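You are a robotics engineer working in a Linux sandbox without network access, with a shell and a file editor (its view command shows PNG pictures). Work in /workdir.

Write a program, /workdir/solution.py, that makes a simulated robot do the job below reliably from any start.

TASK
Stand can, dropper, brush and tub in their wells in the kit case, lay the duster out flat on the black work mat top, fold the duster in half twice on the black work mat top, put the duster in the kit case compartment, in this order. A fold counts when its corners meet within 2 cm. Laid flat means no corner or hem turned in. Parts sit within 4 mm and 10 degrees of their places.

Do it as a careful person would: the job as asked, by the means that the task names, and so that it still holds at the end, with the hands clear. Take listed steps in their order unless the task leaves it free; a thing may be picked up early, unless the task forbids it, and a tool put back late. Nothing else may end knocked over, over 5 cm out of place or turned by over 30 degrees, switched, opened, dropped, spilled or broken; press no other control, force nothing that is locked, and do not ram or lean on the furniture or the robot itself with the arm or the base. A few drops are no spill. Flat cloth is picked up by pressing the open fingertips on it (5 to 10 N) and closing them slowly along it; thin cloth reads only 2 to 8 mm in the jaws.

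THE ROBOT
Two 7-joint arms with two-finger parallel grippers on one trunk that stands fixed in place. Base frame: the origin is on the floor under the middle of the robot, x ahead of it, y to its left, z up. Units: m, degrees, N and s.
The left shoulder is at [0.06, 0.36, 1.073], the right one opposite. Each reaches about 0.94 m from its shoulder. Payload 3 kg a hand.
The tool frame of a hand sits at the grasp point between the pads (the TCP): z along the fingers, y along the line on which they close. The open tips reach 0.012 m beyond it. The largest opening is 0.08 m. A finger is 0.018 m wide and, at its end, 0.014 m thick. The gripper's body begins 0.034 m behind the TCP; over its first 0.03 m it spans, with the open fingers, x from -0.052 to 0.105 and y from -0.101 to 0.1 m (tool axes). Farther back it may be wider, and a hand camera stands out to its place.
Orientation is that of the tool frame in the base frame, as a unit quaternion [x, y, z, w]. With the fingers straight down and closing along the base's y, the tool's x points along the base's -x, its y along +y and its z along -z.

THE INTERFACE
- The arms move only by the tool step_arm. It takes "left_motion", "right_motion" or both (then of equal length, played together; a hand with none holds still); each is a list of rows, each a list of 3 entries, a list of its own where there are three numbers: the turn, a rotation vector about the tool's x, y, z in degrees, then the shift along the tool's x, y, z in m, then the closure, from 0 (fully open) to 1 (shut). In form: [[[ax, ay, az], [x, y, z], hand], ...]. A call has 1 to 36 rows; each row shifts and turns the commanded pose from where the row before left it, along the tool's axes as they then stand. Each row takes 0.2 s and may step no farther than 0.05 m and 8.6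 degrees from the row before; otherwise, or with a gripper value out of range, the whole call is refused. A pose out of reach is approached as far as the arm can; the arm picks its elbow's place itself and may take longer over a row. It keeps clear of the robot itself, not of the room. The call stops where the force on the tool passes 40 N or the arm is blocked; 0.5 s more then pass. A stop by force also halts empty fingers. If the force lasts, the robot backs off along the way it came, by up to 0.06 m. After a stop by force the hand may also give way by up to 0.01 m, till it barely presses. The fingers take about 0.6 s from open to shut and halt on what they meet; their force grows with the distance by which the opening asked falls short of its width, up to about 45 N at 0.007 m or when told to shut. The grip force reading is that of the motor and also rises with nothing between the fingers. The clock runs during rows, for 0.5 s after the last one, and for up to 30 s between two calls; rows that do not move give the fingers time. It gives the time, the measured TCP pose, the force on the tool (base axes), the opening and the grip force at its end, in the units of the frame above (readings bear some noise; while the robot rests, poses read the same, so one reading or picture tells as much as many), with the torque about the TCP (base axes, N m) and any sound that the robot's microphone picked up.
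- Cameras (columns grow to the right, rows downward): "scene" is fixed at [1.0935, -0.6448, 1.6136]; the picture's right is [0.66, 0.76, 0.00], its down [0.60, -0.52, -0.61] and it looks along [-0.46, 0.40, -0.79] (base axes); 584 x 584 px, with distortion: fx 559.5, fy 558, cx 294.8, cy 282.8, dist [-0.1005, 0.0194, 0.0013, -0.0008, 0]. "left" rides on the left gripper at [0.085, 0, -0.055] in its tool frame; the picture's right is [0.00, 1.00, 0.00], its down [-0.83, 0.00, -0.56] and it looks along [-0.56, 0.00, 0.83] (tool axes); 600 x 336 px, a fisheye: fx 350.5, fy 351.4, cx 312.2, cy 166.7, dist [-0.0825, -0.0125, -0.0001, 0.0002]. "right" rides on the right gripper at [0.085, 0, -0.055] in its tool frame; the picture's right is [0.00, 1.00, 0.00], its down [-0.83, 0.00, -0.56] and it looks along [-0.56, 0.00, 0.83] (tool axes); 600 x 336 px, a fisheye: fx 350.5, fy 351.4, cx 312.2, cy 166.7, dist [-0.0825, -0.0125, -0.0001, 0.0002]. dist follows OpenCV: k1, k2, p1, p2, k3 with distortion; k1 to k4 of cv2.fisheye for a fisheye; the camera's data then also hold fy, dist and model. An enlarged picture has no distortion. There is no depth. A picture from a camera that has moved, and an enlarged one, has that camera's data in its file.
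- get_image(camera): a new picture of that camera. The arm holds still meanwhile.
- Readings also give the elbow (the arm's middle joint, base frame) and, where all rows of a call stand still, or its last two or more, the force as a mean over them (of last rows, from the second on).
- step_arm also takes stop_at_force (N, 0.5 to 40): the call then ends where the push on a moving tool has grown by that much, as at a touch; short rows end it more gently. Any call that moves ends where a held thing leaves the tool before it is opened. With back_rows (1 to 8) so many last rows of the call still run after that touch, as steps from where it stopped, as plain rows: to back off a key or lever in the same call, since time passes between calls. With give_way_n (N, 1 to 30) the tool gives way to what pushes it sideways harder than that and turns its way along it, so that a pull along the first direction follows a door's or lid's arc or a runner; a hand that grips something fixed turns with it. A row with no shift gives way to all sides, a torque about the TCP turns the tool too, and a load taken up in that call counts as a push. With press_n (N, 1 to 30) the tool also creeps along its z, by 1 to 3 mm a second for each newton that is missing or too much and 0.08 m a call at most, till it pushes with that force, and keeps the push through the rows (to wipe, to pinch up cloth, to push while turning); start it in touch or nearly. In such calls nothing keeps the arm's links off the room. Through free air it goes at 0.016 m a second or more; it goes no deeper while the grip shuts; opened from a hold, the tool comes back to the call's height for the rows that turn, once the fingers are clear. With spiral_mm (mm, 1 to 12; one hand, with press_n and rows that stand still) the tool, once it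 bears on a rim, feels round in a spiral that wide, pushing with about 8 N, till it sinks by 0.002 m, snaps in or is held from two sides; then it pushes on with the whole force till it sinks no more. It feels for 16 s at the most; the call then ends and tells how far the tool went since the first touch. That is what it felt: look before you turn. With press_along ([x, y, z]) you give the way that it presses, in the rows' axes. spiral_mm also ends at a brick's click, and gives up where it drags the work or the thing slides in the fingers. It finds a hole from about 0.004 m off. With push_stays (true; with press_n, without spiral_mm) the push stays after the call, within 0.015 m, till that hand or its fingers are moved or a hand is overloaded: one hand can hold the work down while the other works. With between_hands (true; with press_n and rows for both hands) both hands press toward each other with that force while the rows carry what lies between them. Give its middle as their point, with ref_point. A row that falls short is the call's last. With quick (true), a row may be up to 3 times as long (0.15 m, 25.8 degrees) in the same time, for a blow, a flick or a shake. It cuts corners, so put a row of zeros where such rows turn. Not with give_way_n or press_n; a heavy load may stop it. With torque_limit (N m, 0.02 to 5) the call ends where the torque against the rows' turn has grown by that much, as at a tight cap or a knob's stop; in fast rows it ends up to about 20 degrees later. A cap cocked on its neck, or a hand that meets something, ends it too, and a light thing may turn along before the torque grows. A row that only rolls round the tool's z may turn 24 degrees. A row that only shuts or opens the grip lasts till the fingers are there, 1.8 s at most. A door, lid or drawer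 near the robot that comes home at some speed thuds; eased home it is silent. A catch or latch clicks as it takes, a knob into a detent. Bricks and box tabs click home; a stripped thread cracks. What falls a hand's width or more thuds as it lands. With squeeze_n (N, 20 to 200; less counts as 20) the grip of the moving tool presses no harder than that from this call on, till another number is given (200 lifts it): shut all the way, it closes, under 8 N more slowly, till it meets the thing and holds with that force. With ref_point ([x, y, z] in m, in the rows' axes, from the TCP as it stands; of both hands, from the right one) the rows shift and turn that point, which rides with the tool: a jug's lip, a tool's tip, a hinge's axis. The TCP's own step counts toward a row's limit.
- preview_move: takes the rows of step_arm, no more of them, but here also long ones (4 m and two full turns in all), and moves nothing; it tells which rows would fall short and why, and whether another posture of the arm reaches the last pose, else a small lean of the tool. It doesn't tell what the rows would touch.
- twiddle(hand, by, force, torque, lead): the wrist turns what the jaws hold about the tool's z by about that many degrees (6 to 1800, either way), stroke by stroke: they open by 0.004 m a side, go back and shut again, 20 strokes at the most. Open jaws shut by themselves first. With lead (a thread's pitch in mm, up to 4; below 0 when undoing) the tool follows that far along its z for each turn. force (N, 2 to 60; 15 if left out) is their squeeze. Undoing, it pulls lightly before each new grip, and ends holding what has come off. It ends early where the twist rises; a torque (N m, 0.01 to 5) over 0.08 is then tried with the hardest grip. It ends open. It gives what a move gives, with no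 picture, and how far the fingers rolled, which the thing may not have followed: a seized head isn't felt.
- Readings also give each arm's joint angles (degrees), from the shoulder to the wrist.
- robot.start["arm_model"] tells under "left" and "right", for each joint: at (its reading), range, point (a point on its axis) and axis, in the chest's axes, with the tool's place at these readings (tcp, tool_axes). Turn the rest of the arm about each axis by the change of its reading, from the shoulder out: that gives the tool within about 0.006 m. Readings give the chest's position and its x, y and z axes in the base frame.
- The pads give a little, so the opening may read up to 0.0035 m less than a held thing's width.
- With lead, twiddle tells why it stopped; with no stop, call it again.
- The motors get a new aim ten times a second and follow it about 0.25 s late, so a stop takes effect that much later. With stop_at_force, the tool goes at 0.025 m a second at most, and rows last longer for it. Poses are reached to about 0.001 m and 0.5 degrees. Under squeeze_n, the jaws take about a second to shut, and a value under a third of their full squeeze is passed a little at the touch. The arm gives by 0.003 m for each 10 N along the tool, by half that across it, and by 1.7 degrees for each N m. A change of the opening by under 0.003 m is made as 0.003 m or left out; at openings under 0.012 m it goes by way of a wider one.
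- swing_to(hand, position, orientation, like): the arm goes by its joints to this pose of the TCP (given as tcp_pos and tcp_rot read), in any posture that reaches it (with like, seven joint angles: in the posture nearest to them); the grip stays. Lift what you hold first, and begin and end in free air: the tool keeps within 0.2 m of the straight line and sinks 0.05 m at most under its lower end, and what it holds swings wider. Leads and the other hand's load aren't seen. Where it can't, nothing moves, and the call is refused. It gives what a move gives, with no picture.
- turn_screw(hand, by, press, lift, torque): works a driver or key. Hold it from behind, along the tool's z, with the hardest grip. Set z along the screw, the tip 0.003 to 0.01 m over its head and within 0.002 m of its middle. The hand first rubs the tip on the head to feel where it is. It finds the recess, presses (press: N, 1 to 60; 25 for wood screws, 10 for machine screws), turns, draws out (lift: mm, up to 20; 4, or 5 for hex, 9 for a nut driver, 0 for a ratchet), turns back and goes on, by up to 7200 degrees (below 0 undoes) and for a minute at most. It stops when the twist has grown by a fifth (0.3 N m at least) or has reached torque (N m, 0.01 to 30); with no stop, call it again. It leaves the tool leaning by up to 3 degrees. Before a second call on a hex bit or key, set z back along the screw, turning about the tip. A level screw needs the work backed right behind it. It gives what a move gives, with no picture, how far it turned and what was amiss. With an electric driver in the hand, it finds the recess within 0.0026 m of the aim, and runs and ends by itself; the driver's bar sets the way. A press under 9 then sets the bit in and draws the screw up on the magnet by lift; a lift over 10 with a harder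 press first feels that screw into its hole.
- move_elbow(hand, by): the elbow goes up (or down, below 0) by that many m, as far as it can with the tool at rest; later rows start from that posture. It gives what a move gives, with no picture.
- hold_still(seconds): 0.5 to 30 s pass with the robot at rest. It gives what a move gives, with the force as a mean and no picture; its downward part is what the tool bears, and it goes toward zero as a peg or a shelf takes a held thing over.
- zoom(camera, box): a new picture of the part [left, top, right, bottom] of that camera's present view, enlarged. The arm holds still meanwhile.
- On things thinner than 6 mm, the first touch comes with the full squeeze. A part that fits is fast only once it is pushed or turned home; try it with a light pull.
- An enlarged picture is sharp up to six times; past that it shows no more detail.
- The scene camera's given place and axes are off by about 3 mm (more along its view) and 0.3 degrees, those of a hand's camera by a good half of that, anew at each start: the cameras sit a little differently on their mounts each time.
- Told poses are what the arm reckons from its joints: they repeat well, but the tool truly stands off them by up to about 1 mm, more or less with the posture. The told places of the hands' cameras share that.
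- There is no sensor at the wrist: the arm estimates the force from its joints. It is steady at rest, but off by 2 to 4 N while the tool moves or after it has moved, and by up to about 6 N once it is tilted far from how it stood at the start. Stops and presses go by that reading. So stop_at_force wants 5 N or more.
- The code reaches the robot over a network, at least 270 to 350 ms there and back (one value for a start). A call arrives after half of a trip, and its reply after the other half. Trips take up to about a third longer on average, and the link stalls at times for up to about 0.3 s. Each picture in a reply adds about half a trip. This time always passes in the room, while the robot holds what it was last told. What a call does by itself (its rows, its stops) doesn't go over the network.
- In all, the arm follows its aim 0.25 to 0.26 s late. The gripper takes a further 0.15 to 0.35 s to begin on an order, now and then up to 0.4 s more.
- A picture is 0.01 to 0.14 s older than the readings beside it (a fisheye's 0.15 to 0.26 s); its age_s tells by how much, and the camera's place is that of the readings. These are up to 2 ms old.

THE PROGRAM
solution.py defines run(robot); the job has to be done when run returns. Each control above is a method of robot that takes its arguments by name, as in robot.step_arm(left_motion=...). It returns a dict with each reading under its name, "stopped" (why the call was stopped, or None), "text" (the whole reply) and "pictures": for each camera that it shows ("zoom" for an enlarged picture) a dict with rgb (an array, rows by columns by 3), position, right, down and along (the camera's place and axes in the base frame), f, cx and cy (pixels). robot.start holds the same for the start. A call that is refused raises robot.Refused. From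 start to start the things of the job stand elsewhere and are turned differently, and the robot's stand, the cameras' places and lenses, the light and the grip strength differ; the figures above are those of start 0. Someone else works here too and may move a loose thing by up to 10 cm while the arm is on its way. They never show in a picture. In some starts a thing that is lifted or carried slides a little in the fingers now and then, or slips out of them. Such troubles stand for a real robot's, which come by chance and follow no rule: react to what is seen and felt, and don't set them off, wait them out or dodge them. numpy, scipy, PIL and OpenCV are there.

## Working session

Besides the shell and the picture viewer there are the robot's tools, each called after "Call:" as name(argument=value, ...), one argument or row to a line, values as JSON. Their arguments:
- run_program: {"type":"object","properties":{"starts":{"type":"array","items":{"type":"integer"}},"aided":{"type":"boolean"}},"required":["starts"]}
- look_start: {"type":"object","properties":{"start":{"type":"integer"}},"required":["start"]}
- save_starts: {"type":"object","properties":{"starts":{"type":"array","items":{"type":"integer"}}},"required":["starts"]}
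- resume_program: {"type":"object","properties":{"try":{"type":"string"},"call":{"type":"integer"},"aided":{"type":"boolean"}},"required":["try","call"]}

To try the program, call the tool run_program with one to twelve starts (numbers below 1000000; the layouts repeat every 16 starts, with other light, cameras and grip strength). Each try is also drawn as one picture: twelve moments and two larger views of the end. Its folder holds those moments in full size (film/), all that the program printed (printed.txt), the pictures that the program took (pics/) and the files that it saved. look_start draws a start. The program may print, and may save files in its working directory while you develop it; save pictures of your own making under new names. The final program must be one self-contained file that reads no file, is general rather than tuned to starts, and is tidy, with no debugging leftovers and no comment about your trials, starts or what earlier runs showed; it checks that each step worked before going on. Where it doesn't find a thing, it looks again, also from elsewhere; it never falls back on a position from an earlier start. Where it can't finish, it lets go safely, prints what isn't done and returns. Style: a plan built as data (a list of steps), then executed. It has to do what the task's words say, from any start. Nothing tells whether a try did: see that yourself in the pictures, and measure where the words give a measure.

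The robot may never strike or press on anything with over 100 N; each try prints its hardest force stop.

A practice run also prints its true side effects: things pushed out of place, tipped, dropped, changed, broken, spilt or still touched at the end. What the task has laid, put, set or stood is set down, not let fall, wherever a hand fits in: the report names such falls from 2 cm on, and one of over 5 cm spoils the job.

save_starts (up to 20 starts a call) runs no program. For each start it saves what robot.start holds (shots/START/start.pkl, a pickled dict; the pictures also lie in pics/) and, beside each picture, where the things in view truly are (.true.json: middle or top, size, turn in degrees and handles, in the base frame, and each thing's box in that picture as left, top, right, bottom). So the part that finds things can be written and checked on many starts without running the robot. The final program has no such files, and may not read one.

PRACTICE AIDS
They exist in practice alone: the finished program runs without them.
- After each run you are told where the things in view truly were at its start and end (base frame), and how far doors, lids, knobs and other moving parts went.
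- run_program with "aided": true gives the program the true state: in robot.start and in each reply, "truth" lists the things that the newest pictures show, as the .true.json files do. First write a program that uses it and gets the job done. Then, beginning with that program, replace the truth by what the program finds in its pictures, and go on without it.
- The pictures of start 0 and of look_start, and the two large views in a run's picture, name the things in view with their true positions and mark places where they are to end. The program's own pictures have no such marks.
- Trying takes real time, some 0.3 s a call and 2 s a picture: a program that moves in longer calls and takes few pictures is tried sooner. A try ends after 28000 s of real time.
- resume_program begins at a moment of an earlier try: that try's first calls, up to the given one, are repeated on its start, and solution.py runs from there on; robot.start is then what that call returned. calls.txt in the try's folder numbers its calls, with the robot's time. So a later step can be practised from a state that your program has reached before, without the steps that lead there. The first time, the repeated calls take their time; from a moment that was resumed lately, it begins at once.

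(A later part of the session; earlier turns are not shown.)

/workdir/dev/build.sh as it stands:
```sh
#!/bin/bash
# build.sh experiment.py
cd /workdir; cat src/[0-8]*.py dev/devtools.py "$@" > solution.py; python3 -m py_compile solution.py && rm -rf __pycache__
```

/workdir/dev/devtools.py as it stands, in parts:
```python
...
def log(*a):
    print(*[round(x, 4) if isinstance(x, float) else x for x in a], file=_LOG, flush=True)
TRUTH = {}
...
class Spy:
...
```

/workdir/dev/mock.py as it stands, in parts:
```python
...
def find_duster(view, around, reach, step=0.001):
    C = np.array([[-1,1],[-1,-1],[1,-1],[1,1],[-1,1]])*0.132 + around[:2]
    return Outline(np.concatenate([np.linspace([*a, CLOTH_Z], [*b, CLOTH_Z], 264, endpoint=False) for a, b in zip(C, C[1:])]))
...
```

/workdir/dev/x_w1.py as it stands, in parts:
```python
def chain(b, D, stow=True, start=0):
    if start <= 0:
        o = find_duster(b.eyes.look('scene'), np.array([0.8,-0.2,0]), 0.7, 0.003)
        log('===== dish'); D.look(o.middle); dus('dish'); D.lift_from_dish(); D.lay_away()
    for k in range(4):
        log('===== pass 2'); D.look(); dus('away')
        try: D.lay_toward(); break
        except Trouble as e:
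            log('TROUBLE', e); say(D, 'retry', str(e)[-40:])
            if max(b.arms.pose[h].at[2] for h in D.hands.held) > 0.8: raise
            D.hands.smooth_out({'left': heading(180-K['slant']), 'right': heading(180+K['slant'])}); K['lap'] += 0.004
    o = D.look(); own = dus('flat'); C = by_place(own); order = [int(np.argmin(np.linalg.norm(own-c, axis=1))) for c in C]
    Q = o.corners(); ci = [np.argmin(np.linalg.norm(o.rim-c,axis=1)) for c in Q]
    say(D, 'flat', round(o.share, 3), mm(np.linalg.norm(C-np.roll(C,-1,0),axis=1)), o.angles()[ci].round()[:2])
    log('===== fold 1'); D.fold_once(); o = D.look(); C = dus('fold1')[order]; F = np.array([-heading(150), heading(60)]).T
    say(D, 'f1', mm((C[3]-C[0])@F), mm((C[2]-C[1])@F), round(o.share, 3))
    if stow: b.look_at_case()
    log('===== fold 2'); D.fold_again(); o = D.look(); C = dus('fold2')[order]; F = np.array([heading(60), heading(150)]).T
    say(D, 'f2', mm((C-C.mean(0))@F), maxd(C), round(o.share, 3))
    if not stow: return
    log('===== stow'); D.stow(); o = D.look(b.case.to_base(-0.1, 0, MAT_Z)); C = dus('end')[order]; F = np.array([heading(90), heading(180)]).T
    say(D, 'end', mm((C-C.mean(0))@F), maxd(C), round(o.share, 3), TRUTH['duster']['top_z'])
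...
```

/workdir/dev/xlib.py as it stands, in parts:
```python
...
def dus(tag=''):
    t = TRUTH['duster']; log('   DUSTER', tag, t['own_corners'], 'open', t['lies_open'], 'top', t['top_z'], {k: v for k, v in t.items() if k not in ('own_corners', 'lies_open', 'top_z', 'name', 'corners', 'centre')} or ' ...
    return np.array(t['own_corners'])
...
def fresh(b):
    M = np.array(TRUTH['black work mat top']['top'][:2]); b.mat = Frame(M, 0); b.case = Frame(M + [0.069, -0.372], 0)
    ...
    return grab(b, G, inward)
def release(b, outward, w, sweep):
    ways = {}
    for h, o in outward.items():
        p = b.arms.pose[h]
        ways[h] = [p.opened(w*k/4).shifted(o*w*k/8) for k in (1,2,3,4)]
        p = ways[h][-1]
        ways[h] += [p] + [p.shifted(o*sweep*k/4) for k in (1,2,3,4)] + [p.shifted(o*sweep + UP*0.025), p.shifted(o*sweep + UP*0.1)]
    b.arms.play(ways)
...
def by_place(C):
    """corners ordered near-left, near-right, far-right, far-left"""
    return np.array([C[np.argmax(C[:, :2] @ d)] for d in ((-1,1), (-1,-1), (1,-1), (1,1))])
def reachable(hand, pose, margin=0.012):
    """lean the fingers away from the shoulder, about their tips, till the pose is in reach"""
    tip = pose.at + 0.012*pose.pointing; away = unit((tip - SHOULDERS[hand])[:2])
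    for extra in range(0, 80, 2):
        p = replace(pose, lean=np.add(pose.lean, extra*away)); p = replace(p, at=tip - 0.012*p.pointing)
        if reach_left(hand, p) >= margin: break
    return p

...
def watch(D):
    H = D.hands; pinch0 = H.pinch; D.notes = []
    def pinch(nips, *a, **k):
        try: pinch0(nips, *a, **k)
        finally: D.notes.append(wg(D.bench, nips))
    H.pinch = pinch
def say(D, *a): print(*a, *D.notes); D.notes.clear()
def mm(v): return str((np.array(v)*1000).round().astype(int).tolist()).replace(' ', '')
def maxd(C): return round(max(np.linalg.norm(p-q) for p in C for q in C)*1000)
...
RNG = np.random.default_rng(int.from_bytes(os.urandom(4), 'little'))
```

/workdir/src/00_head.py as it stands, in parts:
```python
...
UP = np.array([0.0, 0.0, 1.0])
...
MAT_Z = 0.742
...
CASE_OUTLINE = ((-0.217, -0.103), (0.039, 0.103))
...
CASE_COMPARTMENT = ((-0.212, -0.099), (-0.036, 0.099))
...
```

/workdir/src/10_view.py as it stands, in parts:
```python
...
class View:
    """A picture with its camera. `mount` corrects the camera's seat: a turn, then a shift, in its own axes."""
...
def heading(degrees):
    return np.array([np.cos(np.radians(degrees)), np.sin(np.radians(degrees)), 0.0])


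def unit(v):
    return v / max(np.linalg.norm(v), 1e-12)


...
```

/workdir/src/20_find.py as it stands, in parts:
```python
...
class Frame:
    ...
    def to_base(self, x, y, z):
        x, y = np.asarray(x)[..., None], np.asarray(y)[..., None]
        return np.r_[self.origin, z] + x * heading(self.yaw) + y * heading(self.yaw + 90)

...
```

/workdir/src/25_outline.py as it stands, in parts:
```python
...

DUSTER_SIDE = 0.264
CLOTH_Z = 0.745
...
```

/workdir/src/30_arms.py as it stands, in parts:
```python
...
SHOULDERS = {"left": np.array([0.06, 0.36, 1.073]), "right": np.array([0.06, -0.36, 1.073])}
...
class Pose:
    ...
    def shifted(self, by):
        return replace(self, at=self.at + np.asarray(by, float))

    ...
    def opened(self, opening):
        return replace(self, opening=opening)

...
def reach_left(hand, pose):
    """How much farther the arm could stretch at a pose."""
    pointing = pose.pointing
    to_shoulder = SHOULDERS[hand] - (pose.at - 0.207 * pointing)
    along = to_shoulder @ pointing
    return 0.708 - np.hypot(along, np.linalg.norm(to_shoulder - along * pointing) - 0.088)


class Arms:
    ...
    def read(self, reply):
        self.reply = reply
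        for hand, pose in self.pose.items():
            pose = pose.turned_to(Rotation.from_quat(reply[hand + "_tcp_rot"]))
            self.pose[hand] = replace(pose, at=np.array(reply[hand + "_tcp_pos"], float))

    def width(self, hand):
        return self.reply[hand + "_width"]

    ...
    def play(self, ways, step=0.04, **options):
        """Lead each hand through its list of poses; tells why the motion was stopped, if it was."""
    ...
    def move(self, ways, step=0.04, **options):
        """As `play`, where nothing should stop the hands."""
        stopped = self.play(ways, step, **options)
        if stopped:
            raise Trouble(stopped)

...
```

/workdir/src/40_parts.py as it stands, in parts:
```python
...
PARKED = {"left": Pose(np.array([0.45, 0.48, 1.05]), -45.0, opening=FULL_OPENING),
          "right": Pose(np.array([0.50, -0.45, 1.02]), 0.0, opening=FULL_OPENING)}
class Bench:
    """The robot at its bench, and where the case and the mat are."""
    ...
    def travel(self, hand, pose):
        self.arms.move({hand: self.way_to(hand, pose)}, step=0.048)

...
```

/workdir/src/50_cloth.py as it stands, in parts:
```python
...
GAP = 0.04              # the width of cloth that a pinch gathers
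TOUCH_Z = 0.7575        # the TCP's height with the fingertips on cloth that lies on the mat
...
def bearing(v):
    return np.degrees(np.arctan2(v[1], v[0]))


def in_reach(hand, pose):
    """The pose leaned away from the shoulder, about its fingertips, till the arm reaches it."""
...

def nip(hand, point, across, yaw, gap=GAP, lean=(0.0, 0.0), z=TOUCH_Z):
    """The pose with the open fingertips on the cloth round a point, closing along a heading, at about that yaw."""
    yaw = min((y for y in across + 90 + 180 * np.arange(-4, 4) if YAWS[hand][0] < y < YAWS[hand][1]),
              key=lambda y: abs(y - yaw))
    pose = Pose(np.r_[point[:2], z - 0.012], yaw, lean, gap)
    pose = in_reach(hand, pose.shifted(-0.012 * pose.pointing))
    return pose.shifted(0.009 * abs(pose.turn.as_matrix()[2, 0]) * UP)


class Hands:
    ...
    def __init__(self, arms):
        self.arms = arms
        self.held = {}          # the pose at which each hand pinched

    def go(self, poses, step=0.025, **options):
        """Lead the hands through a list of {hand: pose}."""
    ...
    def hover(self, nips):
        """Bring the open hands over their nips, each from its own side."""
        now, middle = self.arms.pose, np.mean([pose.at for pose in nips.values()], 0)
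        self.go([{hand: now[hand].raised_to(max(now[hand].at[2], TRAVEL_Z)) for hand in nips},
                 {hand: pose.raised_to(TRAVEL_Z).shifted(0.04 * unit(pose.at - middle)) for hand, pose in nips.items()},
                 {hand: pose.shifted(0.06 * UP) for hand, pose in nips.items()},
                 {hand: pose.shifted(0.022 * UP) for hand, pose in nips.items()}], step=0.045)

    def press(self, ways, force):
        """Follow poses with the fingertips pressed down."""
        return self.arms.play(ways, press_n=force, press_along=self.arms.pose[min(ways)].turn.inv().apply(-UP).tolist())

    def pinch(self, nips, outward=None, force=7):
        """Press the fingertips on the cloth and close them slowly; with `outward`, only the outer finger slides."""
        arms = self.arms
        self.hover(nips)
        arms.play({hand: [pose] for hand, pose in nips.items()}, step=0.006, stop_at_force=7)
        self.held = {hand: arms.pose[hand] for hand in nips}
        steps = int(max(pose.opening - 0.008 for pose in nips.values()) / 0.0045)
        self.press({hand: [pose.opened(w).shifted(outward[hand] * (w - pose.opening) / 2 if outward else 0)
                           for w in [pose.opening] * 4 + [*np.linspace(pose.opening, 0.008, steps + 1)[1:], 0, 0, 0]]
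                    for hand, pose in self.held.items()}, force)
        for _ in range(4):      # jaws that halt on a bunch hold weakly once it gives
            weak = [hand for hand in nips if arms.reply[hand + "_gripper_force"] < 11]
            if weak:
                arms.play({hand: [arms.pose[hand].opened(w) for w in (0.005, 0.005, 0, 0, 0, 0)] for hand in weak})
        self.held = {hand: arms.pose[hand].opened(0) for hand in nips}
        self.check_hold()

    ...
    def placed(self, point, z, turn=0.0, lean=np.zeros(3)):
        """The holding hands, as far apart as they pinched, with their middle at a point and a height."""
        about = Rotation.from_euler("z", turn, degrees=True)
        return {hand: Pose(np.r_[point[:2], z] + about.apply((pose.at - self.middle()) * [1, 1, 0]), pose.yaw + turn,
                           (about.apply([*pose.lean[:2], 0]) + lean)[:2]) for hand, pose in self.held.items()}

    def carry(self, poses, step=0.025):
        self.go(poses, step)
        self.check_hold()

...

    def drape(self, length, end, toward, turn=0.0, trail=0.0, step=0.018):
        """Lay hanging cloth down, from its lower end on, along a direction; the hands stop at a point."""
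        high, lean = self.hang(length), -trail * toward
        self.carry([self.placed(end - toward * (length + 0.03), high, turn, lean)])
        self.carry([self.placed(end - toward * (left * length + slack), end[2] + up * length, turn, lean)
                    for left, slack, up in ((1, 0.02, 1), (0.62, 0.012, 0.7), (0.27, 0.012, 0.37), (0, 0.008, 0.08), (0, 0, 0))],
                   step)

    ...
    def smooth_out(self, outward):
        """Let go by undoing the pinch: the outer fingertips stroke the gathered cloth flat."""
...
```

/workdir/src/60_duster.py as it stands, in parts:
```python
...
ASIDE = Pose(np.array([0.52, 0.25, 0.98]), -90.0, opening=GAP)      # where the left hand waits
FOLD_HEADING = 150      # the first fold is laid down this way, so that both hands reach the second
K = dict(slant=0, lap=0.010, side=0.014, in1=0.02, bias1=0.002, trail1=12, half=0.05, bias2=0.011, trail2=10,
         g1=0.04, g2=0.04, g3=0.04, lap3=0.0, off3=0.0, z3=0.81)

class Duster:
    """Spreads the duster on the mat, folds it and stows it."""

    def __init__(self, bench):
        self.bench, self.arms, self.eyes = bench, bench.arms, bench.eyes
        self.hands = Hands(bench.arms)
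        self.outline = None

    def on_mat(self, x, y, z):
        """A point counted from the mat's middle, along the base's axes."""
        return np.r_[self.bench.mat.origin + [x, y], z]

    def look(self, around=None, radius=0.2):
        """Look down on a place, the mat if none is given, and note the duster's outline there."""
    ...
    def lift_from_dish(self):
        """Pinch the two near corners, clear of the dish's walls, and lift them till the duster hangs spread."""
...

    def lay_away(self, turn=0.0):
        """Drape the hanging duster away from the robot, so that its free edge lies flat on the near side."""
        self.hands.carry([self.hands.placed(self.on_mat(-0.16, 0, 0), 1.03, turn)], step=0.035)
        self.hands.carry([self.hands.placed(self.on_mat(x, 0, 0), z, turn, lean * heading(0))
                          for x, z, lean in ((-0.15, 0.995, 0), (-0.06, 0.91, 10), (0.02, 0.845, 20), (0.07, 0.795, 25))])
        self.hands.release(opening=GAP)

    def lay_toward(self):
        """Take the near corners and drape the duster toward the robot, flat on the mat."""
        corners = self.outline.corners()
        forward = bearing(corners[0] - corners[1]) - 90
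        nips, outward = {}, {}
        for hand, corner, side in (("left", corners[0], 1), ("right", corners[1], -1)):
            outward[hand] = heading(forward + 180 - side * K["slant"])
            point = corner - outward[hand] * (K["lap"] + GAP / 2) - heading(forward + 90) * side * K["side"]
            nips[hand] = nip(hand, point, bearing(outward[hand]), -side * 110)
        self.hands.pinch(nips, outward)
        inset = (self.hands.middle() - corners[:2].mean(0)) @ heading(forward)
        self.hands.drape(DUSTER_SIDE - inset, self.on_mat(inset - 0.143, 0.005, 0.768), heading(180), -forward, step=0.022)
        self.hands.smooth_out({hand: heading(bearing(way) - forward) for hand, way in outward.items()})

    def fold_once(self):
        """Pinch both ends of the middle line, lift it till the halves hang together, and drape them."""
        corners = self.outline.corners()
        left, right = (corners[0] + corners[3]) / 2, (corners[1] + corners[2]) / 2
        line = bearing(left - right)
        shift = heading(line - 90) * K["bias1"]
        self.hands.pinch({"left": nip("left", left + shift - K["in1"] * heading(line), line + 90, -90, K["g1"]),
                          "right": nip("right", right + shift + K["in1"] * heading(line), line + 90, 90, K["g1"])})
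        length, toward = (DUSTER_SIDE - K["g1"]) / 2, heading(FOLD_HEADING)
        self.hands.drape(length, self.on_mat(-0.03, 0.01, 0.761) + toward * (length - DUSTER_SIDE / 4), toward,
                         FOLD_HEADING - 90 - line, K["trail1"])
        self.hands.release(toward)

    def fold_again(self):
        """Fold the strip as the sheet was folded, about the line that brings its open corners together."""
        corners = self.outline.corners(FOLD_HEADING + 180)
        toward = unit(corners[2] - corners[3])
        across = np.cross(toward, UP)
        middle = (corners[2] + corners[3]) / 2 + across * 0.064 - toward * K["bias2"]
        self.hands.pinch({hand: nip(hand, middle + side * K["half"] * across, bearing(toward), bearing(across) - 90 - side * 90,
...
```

View /tmp/m.png

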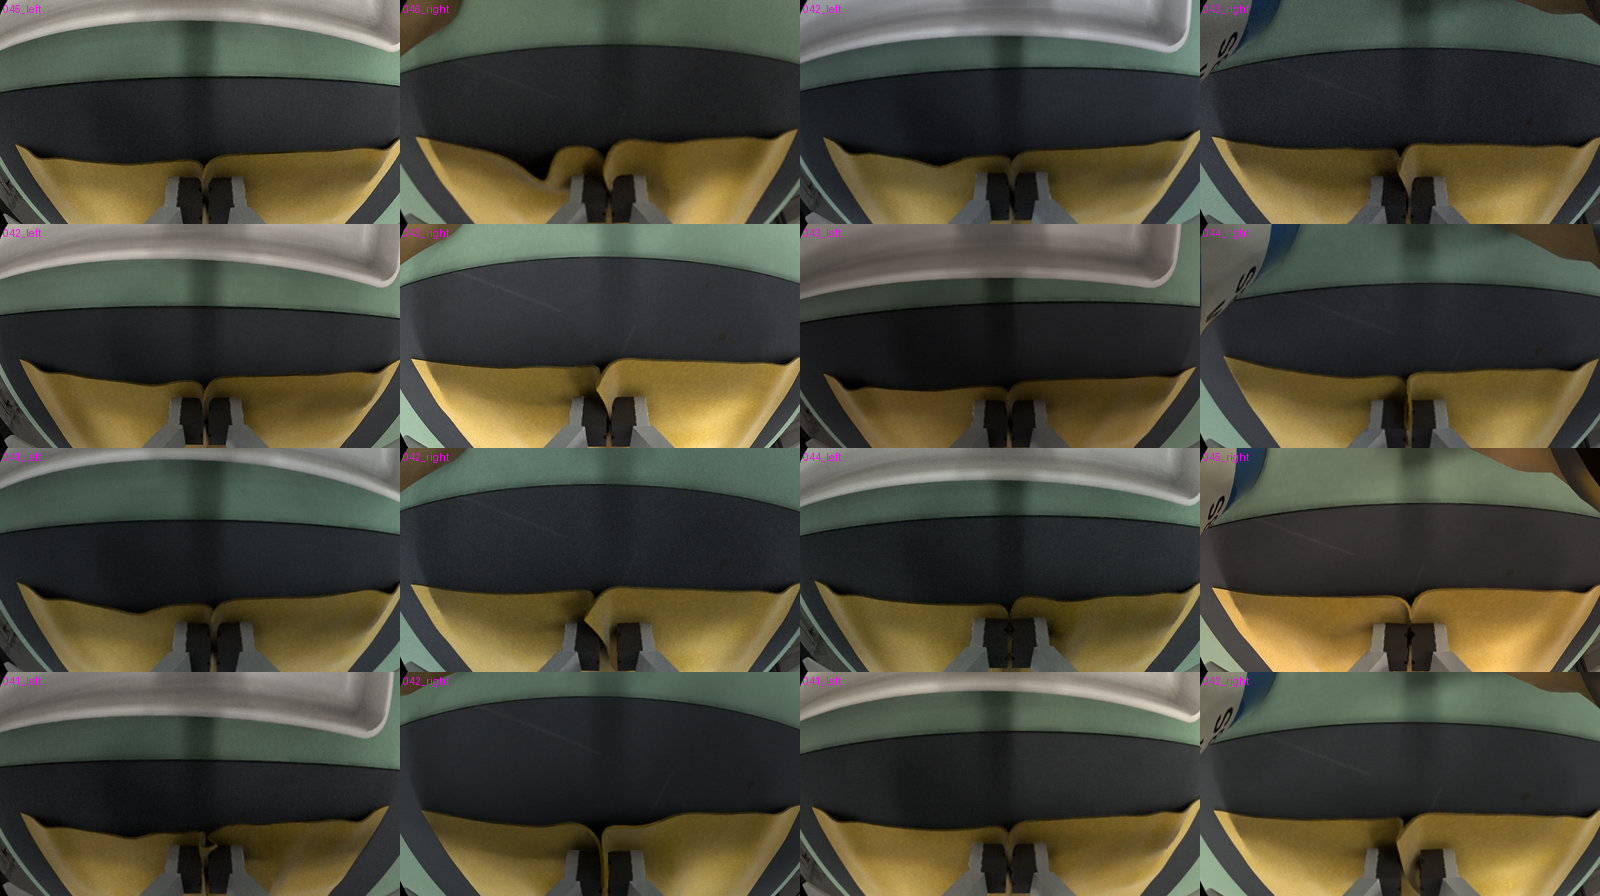

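```bash
cd /workdir; python3 - <<'E'
import re
p='src/50_cloth.py'; s=open(p).read()
s=s.replace("for extra in range(0, 80, 2):","for extra in range(0, 62, 2):")
s=s.replace('''def nip(hand, point''','''def drawn_in(way):
    """A list of {hand: pose}, moved toward the robot as far as the arms need."""
    for by in np.arange(0, 0.08, 0.004):
        moved = [{hand: pose.shifted(by * heading(160)) for hand, pose in poses.items()} for poses in way]
        if min(reach_left(hand, in_reach(hand, pose)) for poses in moved for hand, pose in poses.items()) >= 0.012:
            break
    return moved


def nip(hand, point''')
s=s.replace('''    def pinch(self, nips, outward=None, force=7):
        """Press the fingertips on the cloth and close them slowly; with `outward`, only the outer finger slides."""
        arms = self.arms
        self.hover(nips)
        arms.play({hand: [pose] for hand, pose in nips.items()}, step=0.006, stop_at_force=7)
        self.held = {hand: arms.pose[hand] for hand in nips}
''','''    def touch(self, nips):
        """Set the fingertips down on the cloth; returns the poses reached."""
        self.hover(nips)
        self.arms.play({hand: [pose] for hand, pose in nips.items()}, step=0.006, stop_at_force=7)
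        return {hand: self.arms.pose[hand].opened(pose.opening) for hand, pose in nips.items()}

    def rise(self, hands):
        self.arms.play({hand: [self.arms.pose[hand].shifted(rise * UP) for rise in (0.02, 0.1)] for hand in hands})

    def tug(self, nips, ways):
        """Draw the cloth over the mat under the shut fingertips."""
        self.press({hand: [pose.shifted(ways[hand] * share) for share in (0, 0, 0, 0, *np.linspace(0.125, 1, 8))]
                    for hand, pose in self.touch(nips).items()}, 4)
        self.rise(nips)

    def pinch(self, nips, outward=None, force=7):
        """Press the fingertips on the cloth and close them slowly; with `outward`, only the outer finger slides."""
        arms = self.arms
        self.held = self.touch(nips)
''')
a=s.index("    def drape("); b=s.index("    def release(")
s=s[:a]+'''    def drape(self, length, end, toward, turn=0.0, trail=0.0, drag=0.008, step=0.018):
        """Lay hanging cloth down, from its lower end on, along a direction, and drag it taut; the hands stop at a point."""
        high = self.hang(length) - end[2]
        stations = [(length + 0.014, high), (length + 0.012, length), (0.62 * length + 0.004, 0.7 * length),
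                    (0.27 * length + 0.004, 0.37 * length), (0, 0.08 * length), (-drag, 0)]
        way = drawn_in([self.placed(end - toward * (back + drag), end[2] + up, turn, -trail * toward) for back, up in stations])
        self.carry(way[:1])
        self.carry(way[1:], step)

'''+s[b:]
s=s.replace('''        self.held = {}
        arms.play({hand: [arms.pose[hand].opened(GAP + 0.012).shifted(rise * UP) for rise in (0.02, 0.1)] for hand in hands})
''','''        self.held = {}
        self.rise(hands)
''')
open(p,'w').write(s)

p='src/60_duster.py'; s=open(p).read()
s=s.replace("FOLD_HEADING = 150 ","FOLD_HEADING = 160 ")
a=s.index("K = dict("); b=s.index("class Duster")
s=s[:a]+'''K = dict(lap=0.010, side=0.014, in1=0.02, bias1=0.002, trail1=12, half=0.05, bias2=0.004, trail2=10, drag1=0.02, drag2=0.03,
         g1=0.04, g2=0.06, g2l=0.06, g3=0.036, lap3=-0.005, lean3=8, z3=0.80, tug=0.008)


'''+s[b:]
a=s.index("    def lay_away(")
s=s[:a]+'''    def lay_away(self, turn=0.0):
        """Drape the hanging duster away from the robot, so that its free edge lies flat on the near side."""
        way = drawn_in([self.hands.placed(self.on_mat(x, 0.01, 0), z, turn, lean * heading(0)) for x, z, lean in
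                        ((-0.16, 1.03, 0), (-0.15, 0.995, 0), (-0.06, 0.91, 10), (0.02, 0.845, 20), (0.07, 0.795, 25))])
        self.hands.carry(way[:1], step=0.035)
        self.hands.carry(way[1:])
        self.hands.release(opening=GAP)

    def lay_toward(self):
        """Take the near corners and drape the duster toward the robot, flat on the mat."""
        corners = self.outline.corners()
        forward = bearing(corners[0] - corners[1]) - 90
        back, left = heading(forward + 180), heading(forward + 90)
        self.hands.pinch({hand: nip(hand, corner - back * (K["lap"] + GAP / 2) - left * side * K["side"], forward, -side * 110)
                          for hand, corner, side in (("left", corners[0], 1), ("right", corners[1], -1))},
                         dict.fromkeys(SHOULDERS, back))
        inset = (corners[:2].mean(0) - self.hands.middle()) @ back
        self.hands.drape(DUSTER_SIDE - inset, self.on_mat(inset - 0.133, 0.012, 0.768), heading(180), -forward, step=0.022)
        self.hands.smooth_out(dict.fromkeys(SHOULDERS, heading(180)))

    def pull_taut(self):
        """Draw the near corners back and apart, till the sides and the near edge have no slack."""
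        corners = self.outline.corners()
        left = unit(corners[0] - corners[1])
        apart = np.clip(DUSTER_SIDE - np.linalg.norm(corners[0] - corners[1]), 0, 0.04) / 2 + 0.002
        back = np.cross(UP, left)
        ends = (("left", corners[0], corners[3], 1), ("right", corners[1], corners[2], -1))
        slack = max(DUSTER_SIDE - np.linalg.norm(near - far) for _, near, far, _ in ends)
        self.hands.tug({hand: nip(hand, near - 0.012 * back - 0.012 * side * left, bearing(back), -90 * side, 0)
                        for hand, near, _, side in ends},
                       {hand: back * (max(DUSTER_SIDE - np.linalg.norm(near - far), 0) + K["tug"]) + side * apart * left
                        for hand, near, far, side in ends})

    def fold_once(self):
        """Pinch both ends of the middle line, lift it till the halves hang together, and drape them."""
        corners = self.outline.corners()
        left, right = (corners[0] + corners[3]) / 2, (corners[1] + corners[2]) / 2
        line = bearing(left - right)
        shift = heading(line - 90) * K["bias1"]
        self.hands.pinch({"left": nip("left", left + shift - K["in1"] * heading(line), line + 90, -90, K["g1"]),
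                          "right": nip("right", right + shift + K["in1"] * heading(line), line + 90, 90, K["g1"])})
        length, toward = (DUSTER_SIDE - K["g1"]) / 2, heading(FOLD_HEADING)
        self.hands.drape(length, self.on_mat(-0.045, 0.012, 0.761) + toward * (length - DUSTER_SIDE / 4), toward,
                         FOLD_HEADING - 90 - line, K["trail1"], K["drag1"])
        self.hands.release(toward)

    def fold_again(self):
        """Fold the strip as the sheet was folded, about the line that brings its open corners together."""
        corners = self.outline.corners(FOLD_HEADING + 180)
        toward = unit(corners[2] - corners[3])
        across = np.cross(toward, UP)
        middle = (corners[2] + corners[3]) / 2 + across * 0.066 - toward * K["bias2"]
        self.hands.pinch({hand: nip(hand, middle + side * K["half"] * across, bearing(toward), bearing(across) - 90 - side * 90,
                                    gap, -side * 20 * across[:2], TOUCH_Z + 0.001)
                          for hand, side, gap in (("left", 1, K["g2l"]), ("right", -1, K["g2"]))})
        length = (DUSTER_SIDE - K["g2"]) / 2 + 0.004
        self.hands.drape(length, np.r_[middle[:2], 0.764] - 0.02 * across + toward * (length - DUSTER_SIDE / 4), toward, 0,
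                         K["trail2"], K["drag2"])
        self.hands.release(toward)
        self.arms.move({"left": [self.arms.pose["left"].shifted(0.08 * across)]})

    def stow(self):
        """Take the folded duster by its last fold and draw it, low, over the case's wall into the compartment."""
        case, rim = self.bench.case, self.outline.rim
        corners = self.outline.corners(FOLD_HEADING - 90)
        out = heading(bearing(corners[0] - corners[1]) + 90)
        along, middle = heading(case.yaw - 90), self.outline.middle
        edge = middle + out * ((rim - middle) @ out)[np.abs(np.cross(rim - middle, out)[:, 2]) < 0.012].max()
        self.hands.pinch({"right": nip("right", edge - out * (K["lap3"] + K["g3"] / 2), bearing(out), -30, K["g3"],
                                       -K["lean3"] * out[:2], TOUCH_Z + 0.002)}, {"right": out})
        turn = (bearing(along) - bearing(out) + 180) % 360 - 180
        x, wall = np.mean(CASE_COMPARTMENT, 0)[0], CASE_OUTLINE[1][1]
        start, upright = self.hands.middle(), K["lean3"] * along
        self.hands.carry([self.hands.placed(start + 0.02 * out, 0.775)]
                         + [self.hands.placed(case.to_base(x, wall + y, 0), z, turn, upright) for y, z in
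                            ((0.09, 0.78), (0.04, K["z3"] - 0.005), (0, K["z3"]), (-0.08, K["z3"] - 0.005), (-0.125, 0.778), (-0.158, 0.765))],
                         step=0.014)
        self.hands.release(opening=0.022)
'''
open(p,'w').write(s)
E
sed -i 's/^DUSTER_SIDE = 0.264/DUSTER_SIDE = 0.268/' src/25_outline.py
cat > dev/x_w2.py <<'E'
import json
def rec(**k): log('REC', json.dumps(k, default=lambda v: np.round(v, 5).tolist()))
def probe(b, D):
    H = D.hands; hang0, rel0 = H.hang, H.release; D.stage = ''; D.order = [0,1,2,3]
    def note(tag, cams):
        for c in cams: b.eyes.look(c)
        rec(stage=D.stage, tag=tag, C=dus(tag)[D.order], **{h: b.arms.pose[h].at for h in SHOULDERS}, w=[b.arms.width(h) for h in SHOULDERS], open=TRUTH['duster']['lies_open'])
    def hang(length):
        if D.stage in ('f1', 'f2'):
            s = H.middle(); H.carry([H.placed(s, s[2] + 0.04)]); note('lift', ('left', 'right'))
        return hang0(length)
    def release(*a, **k):
        if D.stage: note('laid', ('right',))
        return rel0(*a, **k)
    H.hang, H.release, D.note = hang, release, note
def chain(b, D, stow=True):
    o = find_duster(View(b.eyes.first['scene']), np.array([0.8,-0.2,0]), 0.7, 0.003)
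    log('===== dish'); D.look(o.middle); dus('dish'); D.lift_from_dish(); D.lay_away()
    for k in range(4):
        log('===== pass 2'); D.look(); dus('away')
        try: D.lay_toward(); break
        except Trouble as e:
            log('TROUBLE', e); say(D, 'retry', str(e)[-40:])
            if max(b.arms.pose[h].at[2] for h in D.hands.held) > 0.8: raise
            D.hands.smooth_out({'left': heading(180), 'right': heading(180)}); K['lap'] += 0.004
    def sides(C): return mm(np.linalg.norm((C-np.roll(C,-1,0))[:, :2],axis=1))
    o = D.look(); own = dus('flat'); C = by_place(own); D.order = order = [int(np.argmin(np.linalg.norm(own-c, axis=1))) for c in C]
    say(D, 'flat', sides(C), sides(o.corners()))
    D.pull_taut(); o = D.look(); C = dus('taut')[order]
    say(D, 'taut', round(o.share, 3), sides(C), mm(C[0][:2]-b.mat.origin), mm(C[2][:2]-b.mat.origin)); D.stage = 'f0'; rec(stage='f0', tag='done', C=C, Q=o.corners())
    u, v = -heading(FOLD_HEADING), heading(FOLD_HEADING-90)
    log('===== fold 1'); D.stage = 'f1'; D.fold_once(); o = D.look(); C = dus('fold1')[order]; F = np.array([u, v]).T; rec(stage='f1', tag='done', C=C, Q=o.corners(FOLD_HEADING+180))
    say(D, 'f1', mm((C[3]-C[0])@F), mm((C[2]-C[1])@F), round(o.share, 3))
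    log('===== fold 2'); D.stage = 'f2'; D.fold_again(); o = D.look(); C = dus('fold2')[order]; rec(stage='f2', tag='done', C=C, Q=o.corners())
    say(D, 'f2', mm((C-C.mean(0))@F), maxd(C), round(o.share, 3))
    if not stow: return
    log('===== stow'); D.stage = 'st'; D.stow(); o = D.look(b.case.to_base(-0.1, 0, MAT_Z)); C = dus('end')[order]; F = np.array([heading(0), heading(90)]).T
    say(D, 'end', mm((C-C.mean(0))@F), maxd(C), round(o.share, 3), TRUTH['duster']['top_z'])
def run(robot):
    b = Bench(Spy(robot)); D = Duster(b); watch(D); probe(b, D); fresh(b)
    try:
        K.update(drag1=float(RNG.choice([0.01, 0.03])), drag2=float(RNG.choice([0.015, 0.04])), g2l=float(RNG.choice([0.045, 0.06])))
        print({k: K[k] for k in ('drag1', 'drag2', 'g2l')})
        b.travel('right', PARKED['right'])
        if 'MOCK' not in globals():
            # no case work here: draw the stack over the mat only
            def stow():
                rim = D.outline.rim; c = D.outline.corners(FOLD_HEADING-90); out = heading(bearing(c[0]-c[1])+90); m = D.outline.middle
                edge = m + out*((rim-m)@out)[np.abs(np.cross(rim-m, out)[:, 2]) < 0.012].max()
                D.hands.pinch({'right': nip('right', edge - out*(K['lap3']+K['g3']/2), bearing(out), -30, K['g3'], -K['lean3']*out[:2], TOUCH_Z+0.002)}, {'right': out})
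                s = D.hands.middle(); D.hands.carry([D.hands.placed(s+0.02*out, 0.775), D.hands.placed(s+0.04*out, 0.80), D.hands.placed(s+0.08*out, 0.763)], step=0.014); D.hands.release(opening=0.022)
            D.stow = stow; look = D.look; D.look = lambda around=None: look(around if D.stage != 'st' else None)
        chain(b, D)
    except Exception as e:
        log(traceback.format_exc()); say(D, 'FAIL', repr(e)[:150])
E
bash dev/build.sh dev/xlib.py dev/x_w2.py; for s in 4 1 9; do python3 dev/mock.py $s | tail -4; done
```

```text
taut 0.97 [184,210,180,192] [-138,385] [44,196]
f1 [183,57] [200,65] 0.97 3.0@0/3.0@0
f2 [[-114,60],[-78,-121],[122,-56],[70,117]] 280 0.97 3.0@0/3.0@0
end [[-87,95],[-115,-87],[96,-94],[106,86]] 280 0.97 0.79 3.0@0
taut 0.97 [183,210,181,192] [-127,366] [64,185]
f1 [180,66] [197,73] 0.97 3.0@0/3.0@0
f2 [[-117,54],[-72,-123],[125,-51],[64,120]] 279 0.97 3.0@0/3.0@0
end [[-91,91],[-110,-91],[100,-90],[101,91]] 279 0.97 0.79 3.0@0
taut 0.97 [183,210,181,192] [-136,393] [44,201]
f1 [184,55] [201,61] 0.97 3.0@0/3.0@0
f2 [[-113,61],[-79,-119],[122,-58],[71,116]] 280 0.97 3.0@0/3.0@0
end [[-86,96],[-116,-85],[95,-96],[107,85]] 280 0.97 0.79 3.0@0
```

```bash
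cd /workdir; sed -i 's/s+0.04\*out, 0.80), D.hands.placed(s+0.08\*out/s+0.03*out, 0.80), D.hands.placed(s+0.055*out/' dev/x_w2.py; bash dev/build.sh dev/xlib.py dev/x_w2.py
```

```text
(no output)
```

Call:
run_program(
  starts=[4,8,20,24,36,40],
  aided=true,
)

```text
start 4: the program ran to its end; ended at 185 s after 67 calls; force stops 0; side effects: none; picture: runs/033_start4/film.png
truly, at the start (base frame, m): spray can middle [0.896, -0.428, 0.794], turned 105.0 degrees; oil dropper middle [0.709, -0.367, 0.777], turned 77.0 degrees; dusting brush middle [0.78, -0.343, 0.785], turned 126.0 degrees; swab tub middle [0.847, -0.353, 0.779], turned 93.0 degrees; duster middle [0.672, 0.145, 0.756], its own corners [[0.592, 0.24, 0.746], [0.564, 0.058, 0.745], [0.774, 0.051, 0.745], [0.784, 0.231, 0.745]], 54% lying open; black work mat top top [0.73, -0.145, 0.742], turned -90.0 degrees; kit case compartment top [0.675, -0.517, 0.744], turned -90.0 degrees; kit case middle [0.71, -0.517, 0.757], turned -90.0 degrees; rag dish middle [0.674, 0.145, 0.751], turned -92.0 degrees; new battery middle [0.62, 0.288, 0.771], turned -82.0 degrees; thick lens middle [0.718, 0.36, 0.85], turned -90.0 degrees; reflector cup middle [0.718, 0.36, 0.833], turned -90.0 degrees; lantern head middle [0.718, 0.36, 0.825], turned -90.0 degrees; light puck middle [0.718, 0.36, 0.826], turned -90.0 degrees
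truly, at the end (base frame, m): spray can middle [0.896, -0.428, 0.794], turned 105.0 degrees; oil dropper middle [0.709, -0.367, 0.777], turned 77.0 degrees; dusting brush middle [0.78, -0.343, 0.785], turned 126.0 degrees; swab tub middle [0.847, -0.353, 0.779], turned 93.0 degrees; duster middle [0.675, -0.17, 0.747], its own corners [[0.749, -0.116, 0.743], [0.734, -0.103, 0.743], [0.719, -0.087, 0.744], [0.713, -0.093, 0.747]], 29% lying open; black work mat top top [0.73, -0.145, 0.742], turned -90.0 degrees; kit case compartment top [0.675, -0.517, 0.744], turned -90.0 degrees; new battery middle [0.62, 0.288, 0.771], turned -82.0 degrees; thick lens middle [0.718, 0.36, 0.85], turned -90.0 degrees; reflector cup middle [0.718, 0.36, 0.833], turned -90.0 degrees; lantern head middle [0.718, 0.36, 0.825], turned -90.0 degrees; light puck middle [0.718, 0.36, 0.826], turned -90.0 degrees; rag dish middle [0.674, 0.145, 0.751], turned -92.0 degrees; lantern body middle [0.718, 0.36, 0.769], turned -90.0 degrees; scrap tray middle [0.862, 0.26, 0.755], turned -90.0 degrees; dead battery middle [0.85, 0.47, 0.771], turned -90.0 degrees
{'drag1': 0.03, 'drag2': 0.04, 'g2l': 0.06}
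flat [269,262,265,260] [266,261,263,257] 8.2@17/2.4@24 2.6@11/2.4@24
taut 0.994 [270,270,264,266] [-134,148] [136,-115]
f1 [8,0] [0,0] 0.499 2.6@14/2.4@15
f2 [[-11,9],[-13,8],[3,-8],[22,-9]] 39 0.275 7.7@24/10.1@24
end [[-16,7],[-10,13],[5,-3],[20,-16]] 43 0.276 0.767 3.1@24

start 8: the program ran to its end; ended at 176 s after 65 calls; force stops 0; side effects: none; picture: runs/033_start8/film.png
truly, at the start (base frame, m): spray can middle [0.843, -0.365, 0.794], turned -91.0 degrees; oil dropper middle [0.934, -0.328, 0.777], turned 92.0 degrees; dusting brush middle [0.694, -0.348, 0.785], turned 26.0 degrees; swab tub middle [0.785, -0.347, 0.779], turned -89.0 degrees; duster middle [0.676, 0.14, 0.756], its own corners [[0.595, 0.234, 0.746], [0.568, 0.053, 0.745], [0.778, 0.045, 0.745], [0.787, 0.226, 0.745]], 54% lying open; black work mat top top [0.73, -0.145, 0.742], turned -90.0 degrees; kit case compartment top [0.675, -0.517, 0.744], turned -90.0 degrees; rag dish middle [0.678, 0.139, 0.751], turned -92.0 degrees; new battery middle [0.62, 0.288, 0.771], turned -82.0 degrees; thick lens middle [0.718, 0.36, 0.85], turned -90.0 degrees; lantern head middle [0.718, 0.36, 0.825], turned -90.0 degrees; lantern body middle [0.718, 0.36, 0.769], turned -90.0 degrees
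truly, at the end (base frame, m): spray can middle [0.843, -0.365, 0.794], turned -91.0 degrees; oil dropper middle [0.934, -0.328, 0.777], turned 92.0 degrees; dusting brush middle [0.694, -0.348, 0.785], turned 26.0 degrees; swab tub middle [0.785, -0.347, 0.779], turned -89.0 degrees; duster middle [0.693, -0.155, 0.748], its own corners [[0.787, -0.158, 0.743], [0.779, -0.133, 0.743], [0.743, -0.064, 0.743], [0.743, -0.076, 0.751]], 32% lying open; black work mat top top [0.73, -0.145, 0.742], turned -90.0 degrees; kit case compartment top [0.675, -0.517, 0.744], turned -90.0 degrees; new battery middle [0.62, 0.288, 0.771], turned -82.0 degrees; thick lens middle [0.718, 0.36, 0.85], turned -90.0 degrees; reflector cup middle [0.718, 0.36, 0.833], turned -90.0 degrees; lantern head middle [0.718, 0.36, 0.825], turned -90.0 degrees; rag dish middle [0.678, 0.139, 0.751], turned -92.0 degrees; lantern body middle [0.718, 0.36, 0.769], turned -90.0 degrees; scrap tray middle [0.862, 0.26, 0.755], turned -90.0 degrees; dead battery middle [0.85, 0.47, 0.771], turned -90.0 degrees
{'drag1': 0.01, 'drag2': 0.04, 'g2l': 0.045}
flat [267,268,267,262] [266,267,266,263] 2.0@44/2.2@35 2.2@37/2.2@34
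taut 0.997 [270,270,266,264] [-148,148] [126,-112]
f1 [7,1] [1,1] 0.498 2.2@32/2.0@34
f2 [[-34,30],[-28,-8],[27,-12],[36,-10]] 84 0.289 3.7@16/9.0@13
end [[-20,32],[-20,44],[16,-25],[24,-50]] 104 0.306 0.772 8.5@29

start 20: the program ran to its end; ended at 133 s after 51 calls; force stops 0; side effects: ck duster is still touched; picture: runs/033_start20/film.png
truly, at the start (base frame, m): spray can middle [0.896, -0.428, 0.794], turned 105.0 degrees; oil dropper middle [0.709, -0.367, 0.777], turned 77.0 degrees; dusting brush middle [0.78, -0.343, 0.785], turned 126.0 degrees; swab tub middle [0.847, -0.353, 0.779], turned 93.0 degrees; duster middle [0.672, 0.145, 0.756], its own corners [[0.592, 0.24, 0.746], [0.564, 0.058, 0.745], [0.774, 0.051, 0.745], [0.784, 0.231, 0.745]], 54% lying open; black work mat top top [0.73, -0.145, 0.742], turned -90.0 degrees; kit case compartment top [0.675, -0.517, 0.744], turned -90.0 degrees; rag dish middle [0.674, 0.145, 0.751], turned -92.0 degrees; new battery middle [0.62, 0.288, 0.771], turned -82.0 degrees; sponge middle [0.2, -0.67, 0.776]
truly, at the end (base frame, m): spray can middle [0.896, -0.428, 0.794], turned 105.0 degrees; oil dropper middle [0.709, -0.367, 0.777], turned 77.0 degrees; dusting brush middle [0.78, -0.343, 0.785], turned 126.0 degrees; swab tub middle [0.847, -0.353, 0.779], turned 93.0 degrees; duster middle [0.736, -0.027, 0.822], its own corners [[0.815, -0.034, 0.777], [0.798, -0.068, 0.766], [0.736, -0.065, 0.743], [0.743, -0.044, 0.743]], 11% lying open; black work mat top top [0.73, -0.145, 0.742], turned -90.0 degrees; kit case compartment top [0.675, -0.517, 0.744], turned -90.0 degrees; rag dish middle [0.674, 0.145, 0.751], turned -92.0 degrees; new battery middle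 [0.62, 0.288, 0.771], turned -82.0 degrees; scrap tray middle [0.862, 0.26, 0.755], turned -90.0 degrees; lantern head middle [0.718, 0.36, 0.825], turned -90.0 degrees; lantern body middle [0.718, 0.36, 0.769], turned -90.0 degrees
{'drag1': 0.03, 'drag2': 0.04, 'g2l': 0.045}
flat [269,268,264,262] [266,268,263,263] 2.7@37/2.2@37 2.3@35/2.3@25
taut 0.996 [271,270,264,264] [-141,148] [126,-117]
f1 [6,0] [2,2] 0.501 2.3@34/2.2@33
FAIL Trouble('the left arm fell short') 7.7@27/9.0@37

start 24: the program ran to its end; ended at 179 s after 66 calls; force stops 0; side effects: none; picture: runs/033_start24/film.png
truly, at the start (base frame, m): spray can middle [0.843, -0.365, 0.794], turned -91.0 degrees; oil dropper middle [0.934, -0.328, 0.777], turned 92.0 degrees; dusting brush middle [0.694, -0.348, 0.785], turned 26.0 degrees; swab tub middle [0.785, -0.347, 0.779], turned -89.0 degrees; duster middle [0.676, 0.14, 0.756], its own corners [[0.595, 0.234, 0.746], [0.568, 0.053, 0.745], [0.778, 0.045, 0.745], [0.787, 0.226, 0.745]], 54% lying open; black work mat top top [0.73, -0.145, 0.742], turned -90.0 degrees; kit case compartment top [0.675, -0.517, 0.744], turned -90.0 degrees; rag dish middle [0.678, 0.139, 0.751], turned -92.0 degrees; thick lens middle [0.718, 0.36, 0.85], turned -90.0 degrees; reflector cup middle [0.718, 0.36, 0.833], turned -90.0 degrees; new battery middle [0.62, 0.288, 0.771], turned -82.0 degrees; lantern head middle [0.718, 0.36, 0.825], turned -90.0 degrees; kit case middle [0.71, -0.517, 0.757], turned -90.0 degrees; lantern body middle [0.718, 0.36, 0.769], turned -90.0 degrees; scrap tray middle [0.862, 0.26, 0.755], turned -90.0 degrees
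truly, at the end (base frame, m): spray can middle [0.843, -0.365, 0.794], turned -91.0 degrees; oil dropper middle [0.934, -0.328, 0.777], turned 92.0 degrees; dusting brush middle [0.694, -0.348, 0.785], turned 26.0 degrees; swab tub middle [0.785, -0.347, 0.779], turned -89.0 degrees; duster middle [0.699, -0.172, 0.747], its own corners [[0.777, -0.135, 0.745], [0.78, -0.131, 0.743], [0.775, -0.119, 0.745], [0.768, -0.123, 0.747]], 27% lying open; black work mat top top [0.73, -0.145, 0.742], turned -90.0 degrees; kit case compartment top [0.675, -0.517, 0.744], turned -90.0 degrees; new battery middle [0.62, 0.288, 0.771], turned -82.0 degrees; thick lens middle [0.718, 0.36, 0.85], turned -90.0 degrees; reflector cup middle [0.718, 0.36, 0.833], turned -90.0 degrees; lantern head middle [0.718, 0.36, 0.825], turned -90.0 degrees; rag dish middle [0.678, 0.139, 0.751], turned -92.0 degrees; lantern body middle [0.718, 0.36, 0.769], turned -90.0 degrees; scrap tray middle [0.862, 0.26, 0.755], turned -90.0 degrees; dead battery middle [0.85, 0.47, 0.771], turned -90.0 degrees
{'drag1': 0.01, 'drag2': 0.015, 'g2l': 0.06}
flat [269,269,266,254] [267,268,263,254] 2.1@39/2.2@39 2.2@39/2.4@26
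taut 0.994 [270,271,265,262] [-138,150] [126,-118]
f1 [3,0] [2,3] 0.499 2.2@38/2.2@31
f2 [[-8,6],[-2,4],[6,-7],[3,-2]] 19 0.246 2.9@38/3.4@39
end [[-7,4],[0,8],[5,-4],[2,-8]] 16 0.251 0.769 7.9@29

start 36: the program ran to its end; ended at 178 s after 66 calls; force stops 0; side effects: none; picture: runs/033_start36/film.png
truly, at the start (base frame, m): spray can middle [0.896, -0.428, 0.794], turned 105.0 degrees; oil dropper middle [0.709, -0.367, 0.777], turned 77.0 degrees; dusting brush middle [0.78, -0.343, 0.785], turned 126.0 degrees; swab tub middle [0.847, -0.353, 0.779], turned 93.0 degrees; duster middle [0.672, 0.145, 0.756], its own corners [[0.592, 0.24, 0.746], [0.564, 0.058, 0.745], [0.774, 0.051, 0.745], [0.784, 0.231, 0.745]], 54% lying open; black work mat top top [0.73, -0.145, 0.742], turned -90.0 degrees; kit case compartment top [0.675, -0.517, 0.744], turned -90.0 degrees; rag dish middle [0.674, 0.145, 0.751], turned -92.0 degrees; new battery middle [0.62, 0.288, 0.771], turned -82.0 degrees; thick lens middle [0.718, 0.36, 0.85], turned -90.0 degrees
truly, at the end (base frame, m): spray can middle [0.896, -0.428, 0.794], turned 105.0 degrees; oil dropper middle [0.709, -0.367, 0.777], turned 77.0 degrees; dusting brush middle [0.78, -0.343, 0.785], turned 126.0 degrees; swab tub middle [0.847, -0.353, 0.779], turned 93.0 degrees; duster middle [0.692, -0.178, 0.747], its own corners [[0.781, -0.145, 0.743], [0.777, -0.159, 0.743], [0.763, -0.125, 0.744], [0.763, -0.125, 0.746]], 28% lying open; black work mat top top [0.73, -0.145, 0.742], turned -90.0 degrees; kit case compartment top [0.675, -0.517, 0.744], turned -90.0 degrees; new battery middle [0.62, 0.288, 0.771], turned -82.0 degrees; thick lens middle [0.718, 0.36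, 0.85], turned -90.0 degrees; lantern head middle [0.718, 0.36, 0.825], turned -90.0 degrees; rag dish middle [0.674, 0.145, 0.751], turned -92.0 degrees; lantern body middle [0.718, 0.36, 0.769], turned -90.0 degrees; scrap tray middle [0.862, 0.26, 0.755], turned -90.0 degrees; dead battery middle [0.85, 0.47, 0.771], turned -90.0 degrees
{'drag1': 0.03, 'drag2': 0.015, 'g2l': 0.06}
flat [264,270,268,267] [261,267,263,263] 2.2@37/2.2@32 2.5@21/2.5@32
taut 0.98 [270,271,267,265] [-146,149] [127,-112]
f1 [8,3] [3,2] 0.493 2.2@28/2.2@32
f2 [[-10,15],[-15,12],[12,-29],[13,3]] 49 0.257 7.3@26/6.2@21
end [[-8,14],[-8,14],[6,-20],[10,-6]] 37 0.258 0.776 3.1@39

start 40: the program ran to its end; ended at 175 s after 67 calls; force stops 0; side effects: none; picture: runs/033_start40/film.png
truly, at the start (base frame, m): spray can middle [0.843, -0.365, 0.794], turned -91.0 degrees; oil dropper middle [0.934, -0.328, 0.777], turned 92.0 degrees; dusting brush middle [0.694, -0.348, 0.785], turned 26.0 degrees; swab tub middle [0.785, -0.347, 0.779], turned -89.0 degrees; duster middle [0.676, 0.14, 0.756], its own corners [[0.595, 0.234, 0.746], [0.568, 0.053, 0.745], [0.778, 0.045, 0.745], [0.787, 0.226, 0.745]], 54% lying open; black work mat top top [0.73, -0.145, 0.742], turned -90.0 degrees; kit case compartment top [0.675, -0.517, 0.744], turned -90.0 degrees; rag dish middle [0.678, 0.139, 0.751], turned -92.0 degrees; new battery middle [0.62, 0.288, 0.771], turned -82.0 degrees; thick lens middle [0.718, 0.36, 0.85], turned -90.0 degrees; reflector cup middle [0.718, 0.36, 0.833], turned -90.0 degrees; lantern head middle [0.718, 0.36, 0.825], turned -90.0 degrees; light puck middle [0.718, 0.36, 0.826], turned -90.0 degrees
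truly, at the end (base frame, m): spray can middle [0.843, -0.365, 0.794], turned -91.0 degrees; oil dropper middle [0.934, -0.328, 0.777], turned 92.0 degrees; dusting brush middle [0.694, -0.348, 0.785], turned 26.0 degrees; swab tub middle [0.785, -0.347, 0.779], turned -89.0 degrees; duster middle [0.701, -0.167, 0.747], its own corners [[0.789, -0.146, 0.743], [0.781, -0.123, 0.743], [0.774, -0.111, 0.744], [0.775, -0.122, 0.746]], 29% lying open; black work mat top top [0.73, -0.145, 0.742], turned -90.0 degrees; kit case compartment top [0.675, -0.517, 0.744], turned -90.0 degrees; new battery middle [0.62, 0.288, 0.771], turned -82.0 degrees; thick lens middle [0.718, 0.36, 0.85], turned -90.0 degrees; reflector cup middle [0.718, 0.36, 0.833], turned -90.0 degrees; lantern head middle [0.718, 0.36, 0.825], turned -90.0 degrees; light puck middle [0.718, 0.36, 0.826], turned -90.0 degrees; rag dish middle [0.678, 0.139, 0.751], turned -92.0 degrees; lantern body middle [0.718, 0.36, 0.769], turned -90.0 degrees; scrap tray middle [0.862, 0.26, 0.755], turned -90.0 degrees; dead battery middle [0.85, 0.47, 0.771], turned -90.0 degrees
{'drag1': 0.01, 'drag2': 0.015, 'g2l': 0.06}
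flat [268,266,267,263] [266,266,265,262] 2.4@32/2.4@24 2.4@24/2.4@27
taut 0.99 [270,268,266,265] [-145,145] [125,-116]
f1 [5,3] [3,1] 0.496 2.4@22/2.1@28
f2 [[-6,7],[-10,5],[0,-3],[16,-9]] 30 0.268 3.3@23/9.0@31
end [[-5,4],[-6,14],[1,3],[9,-20]] 38 0.274 0.764 7.2@22
```

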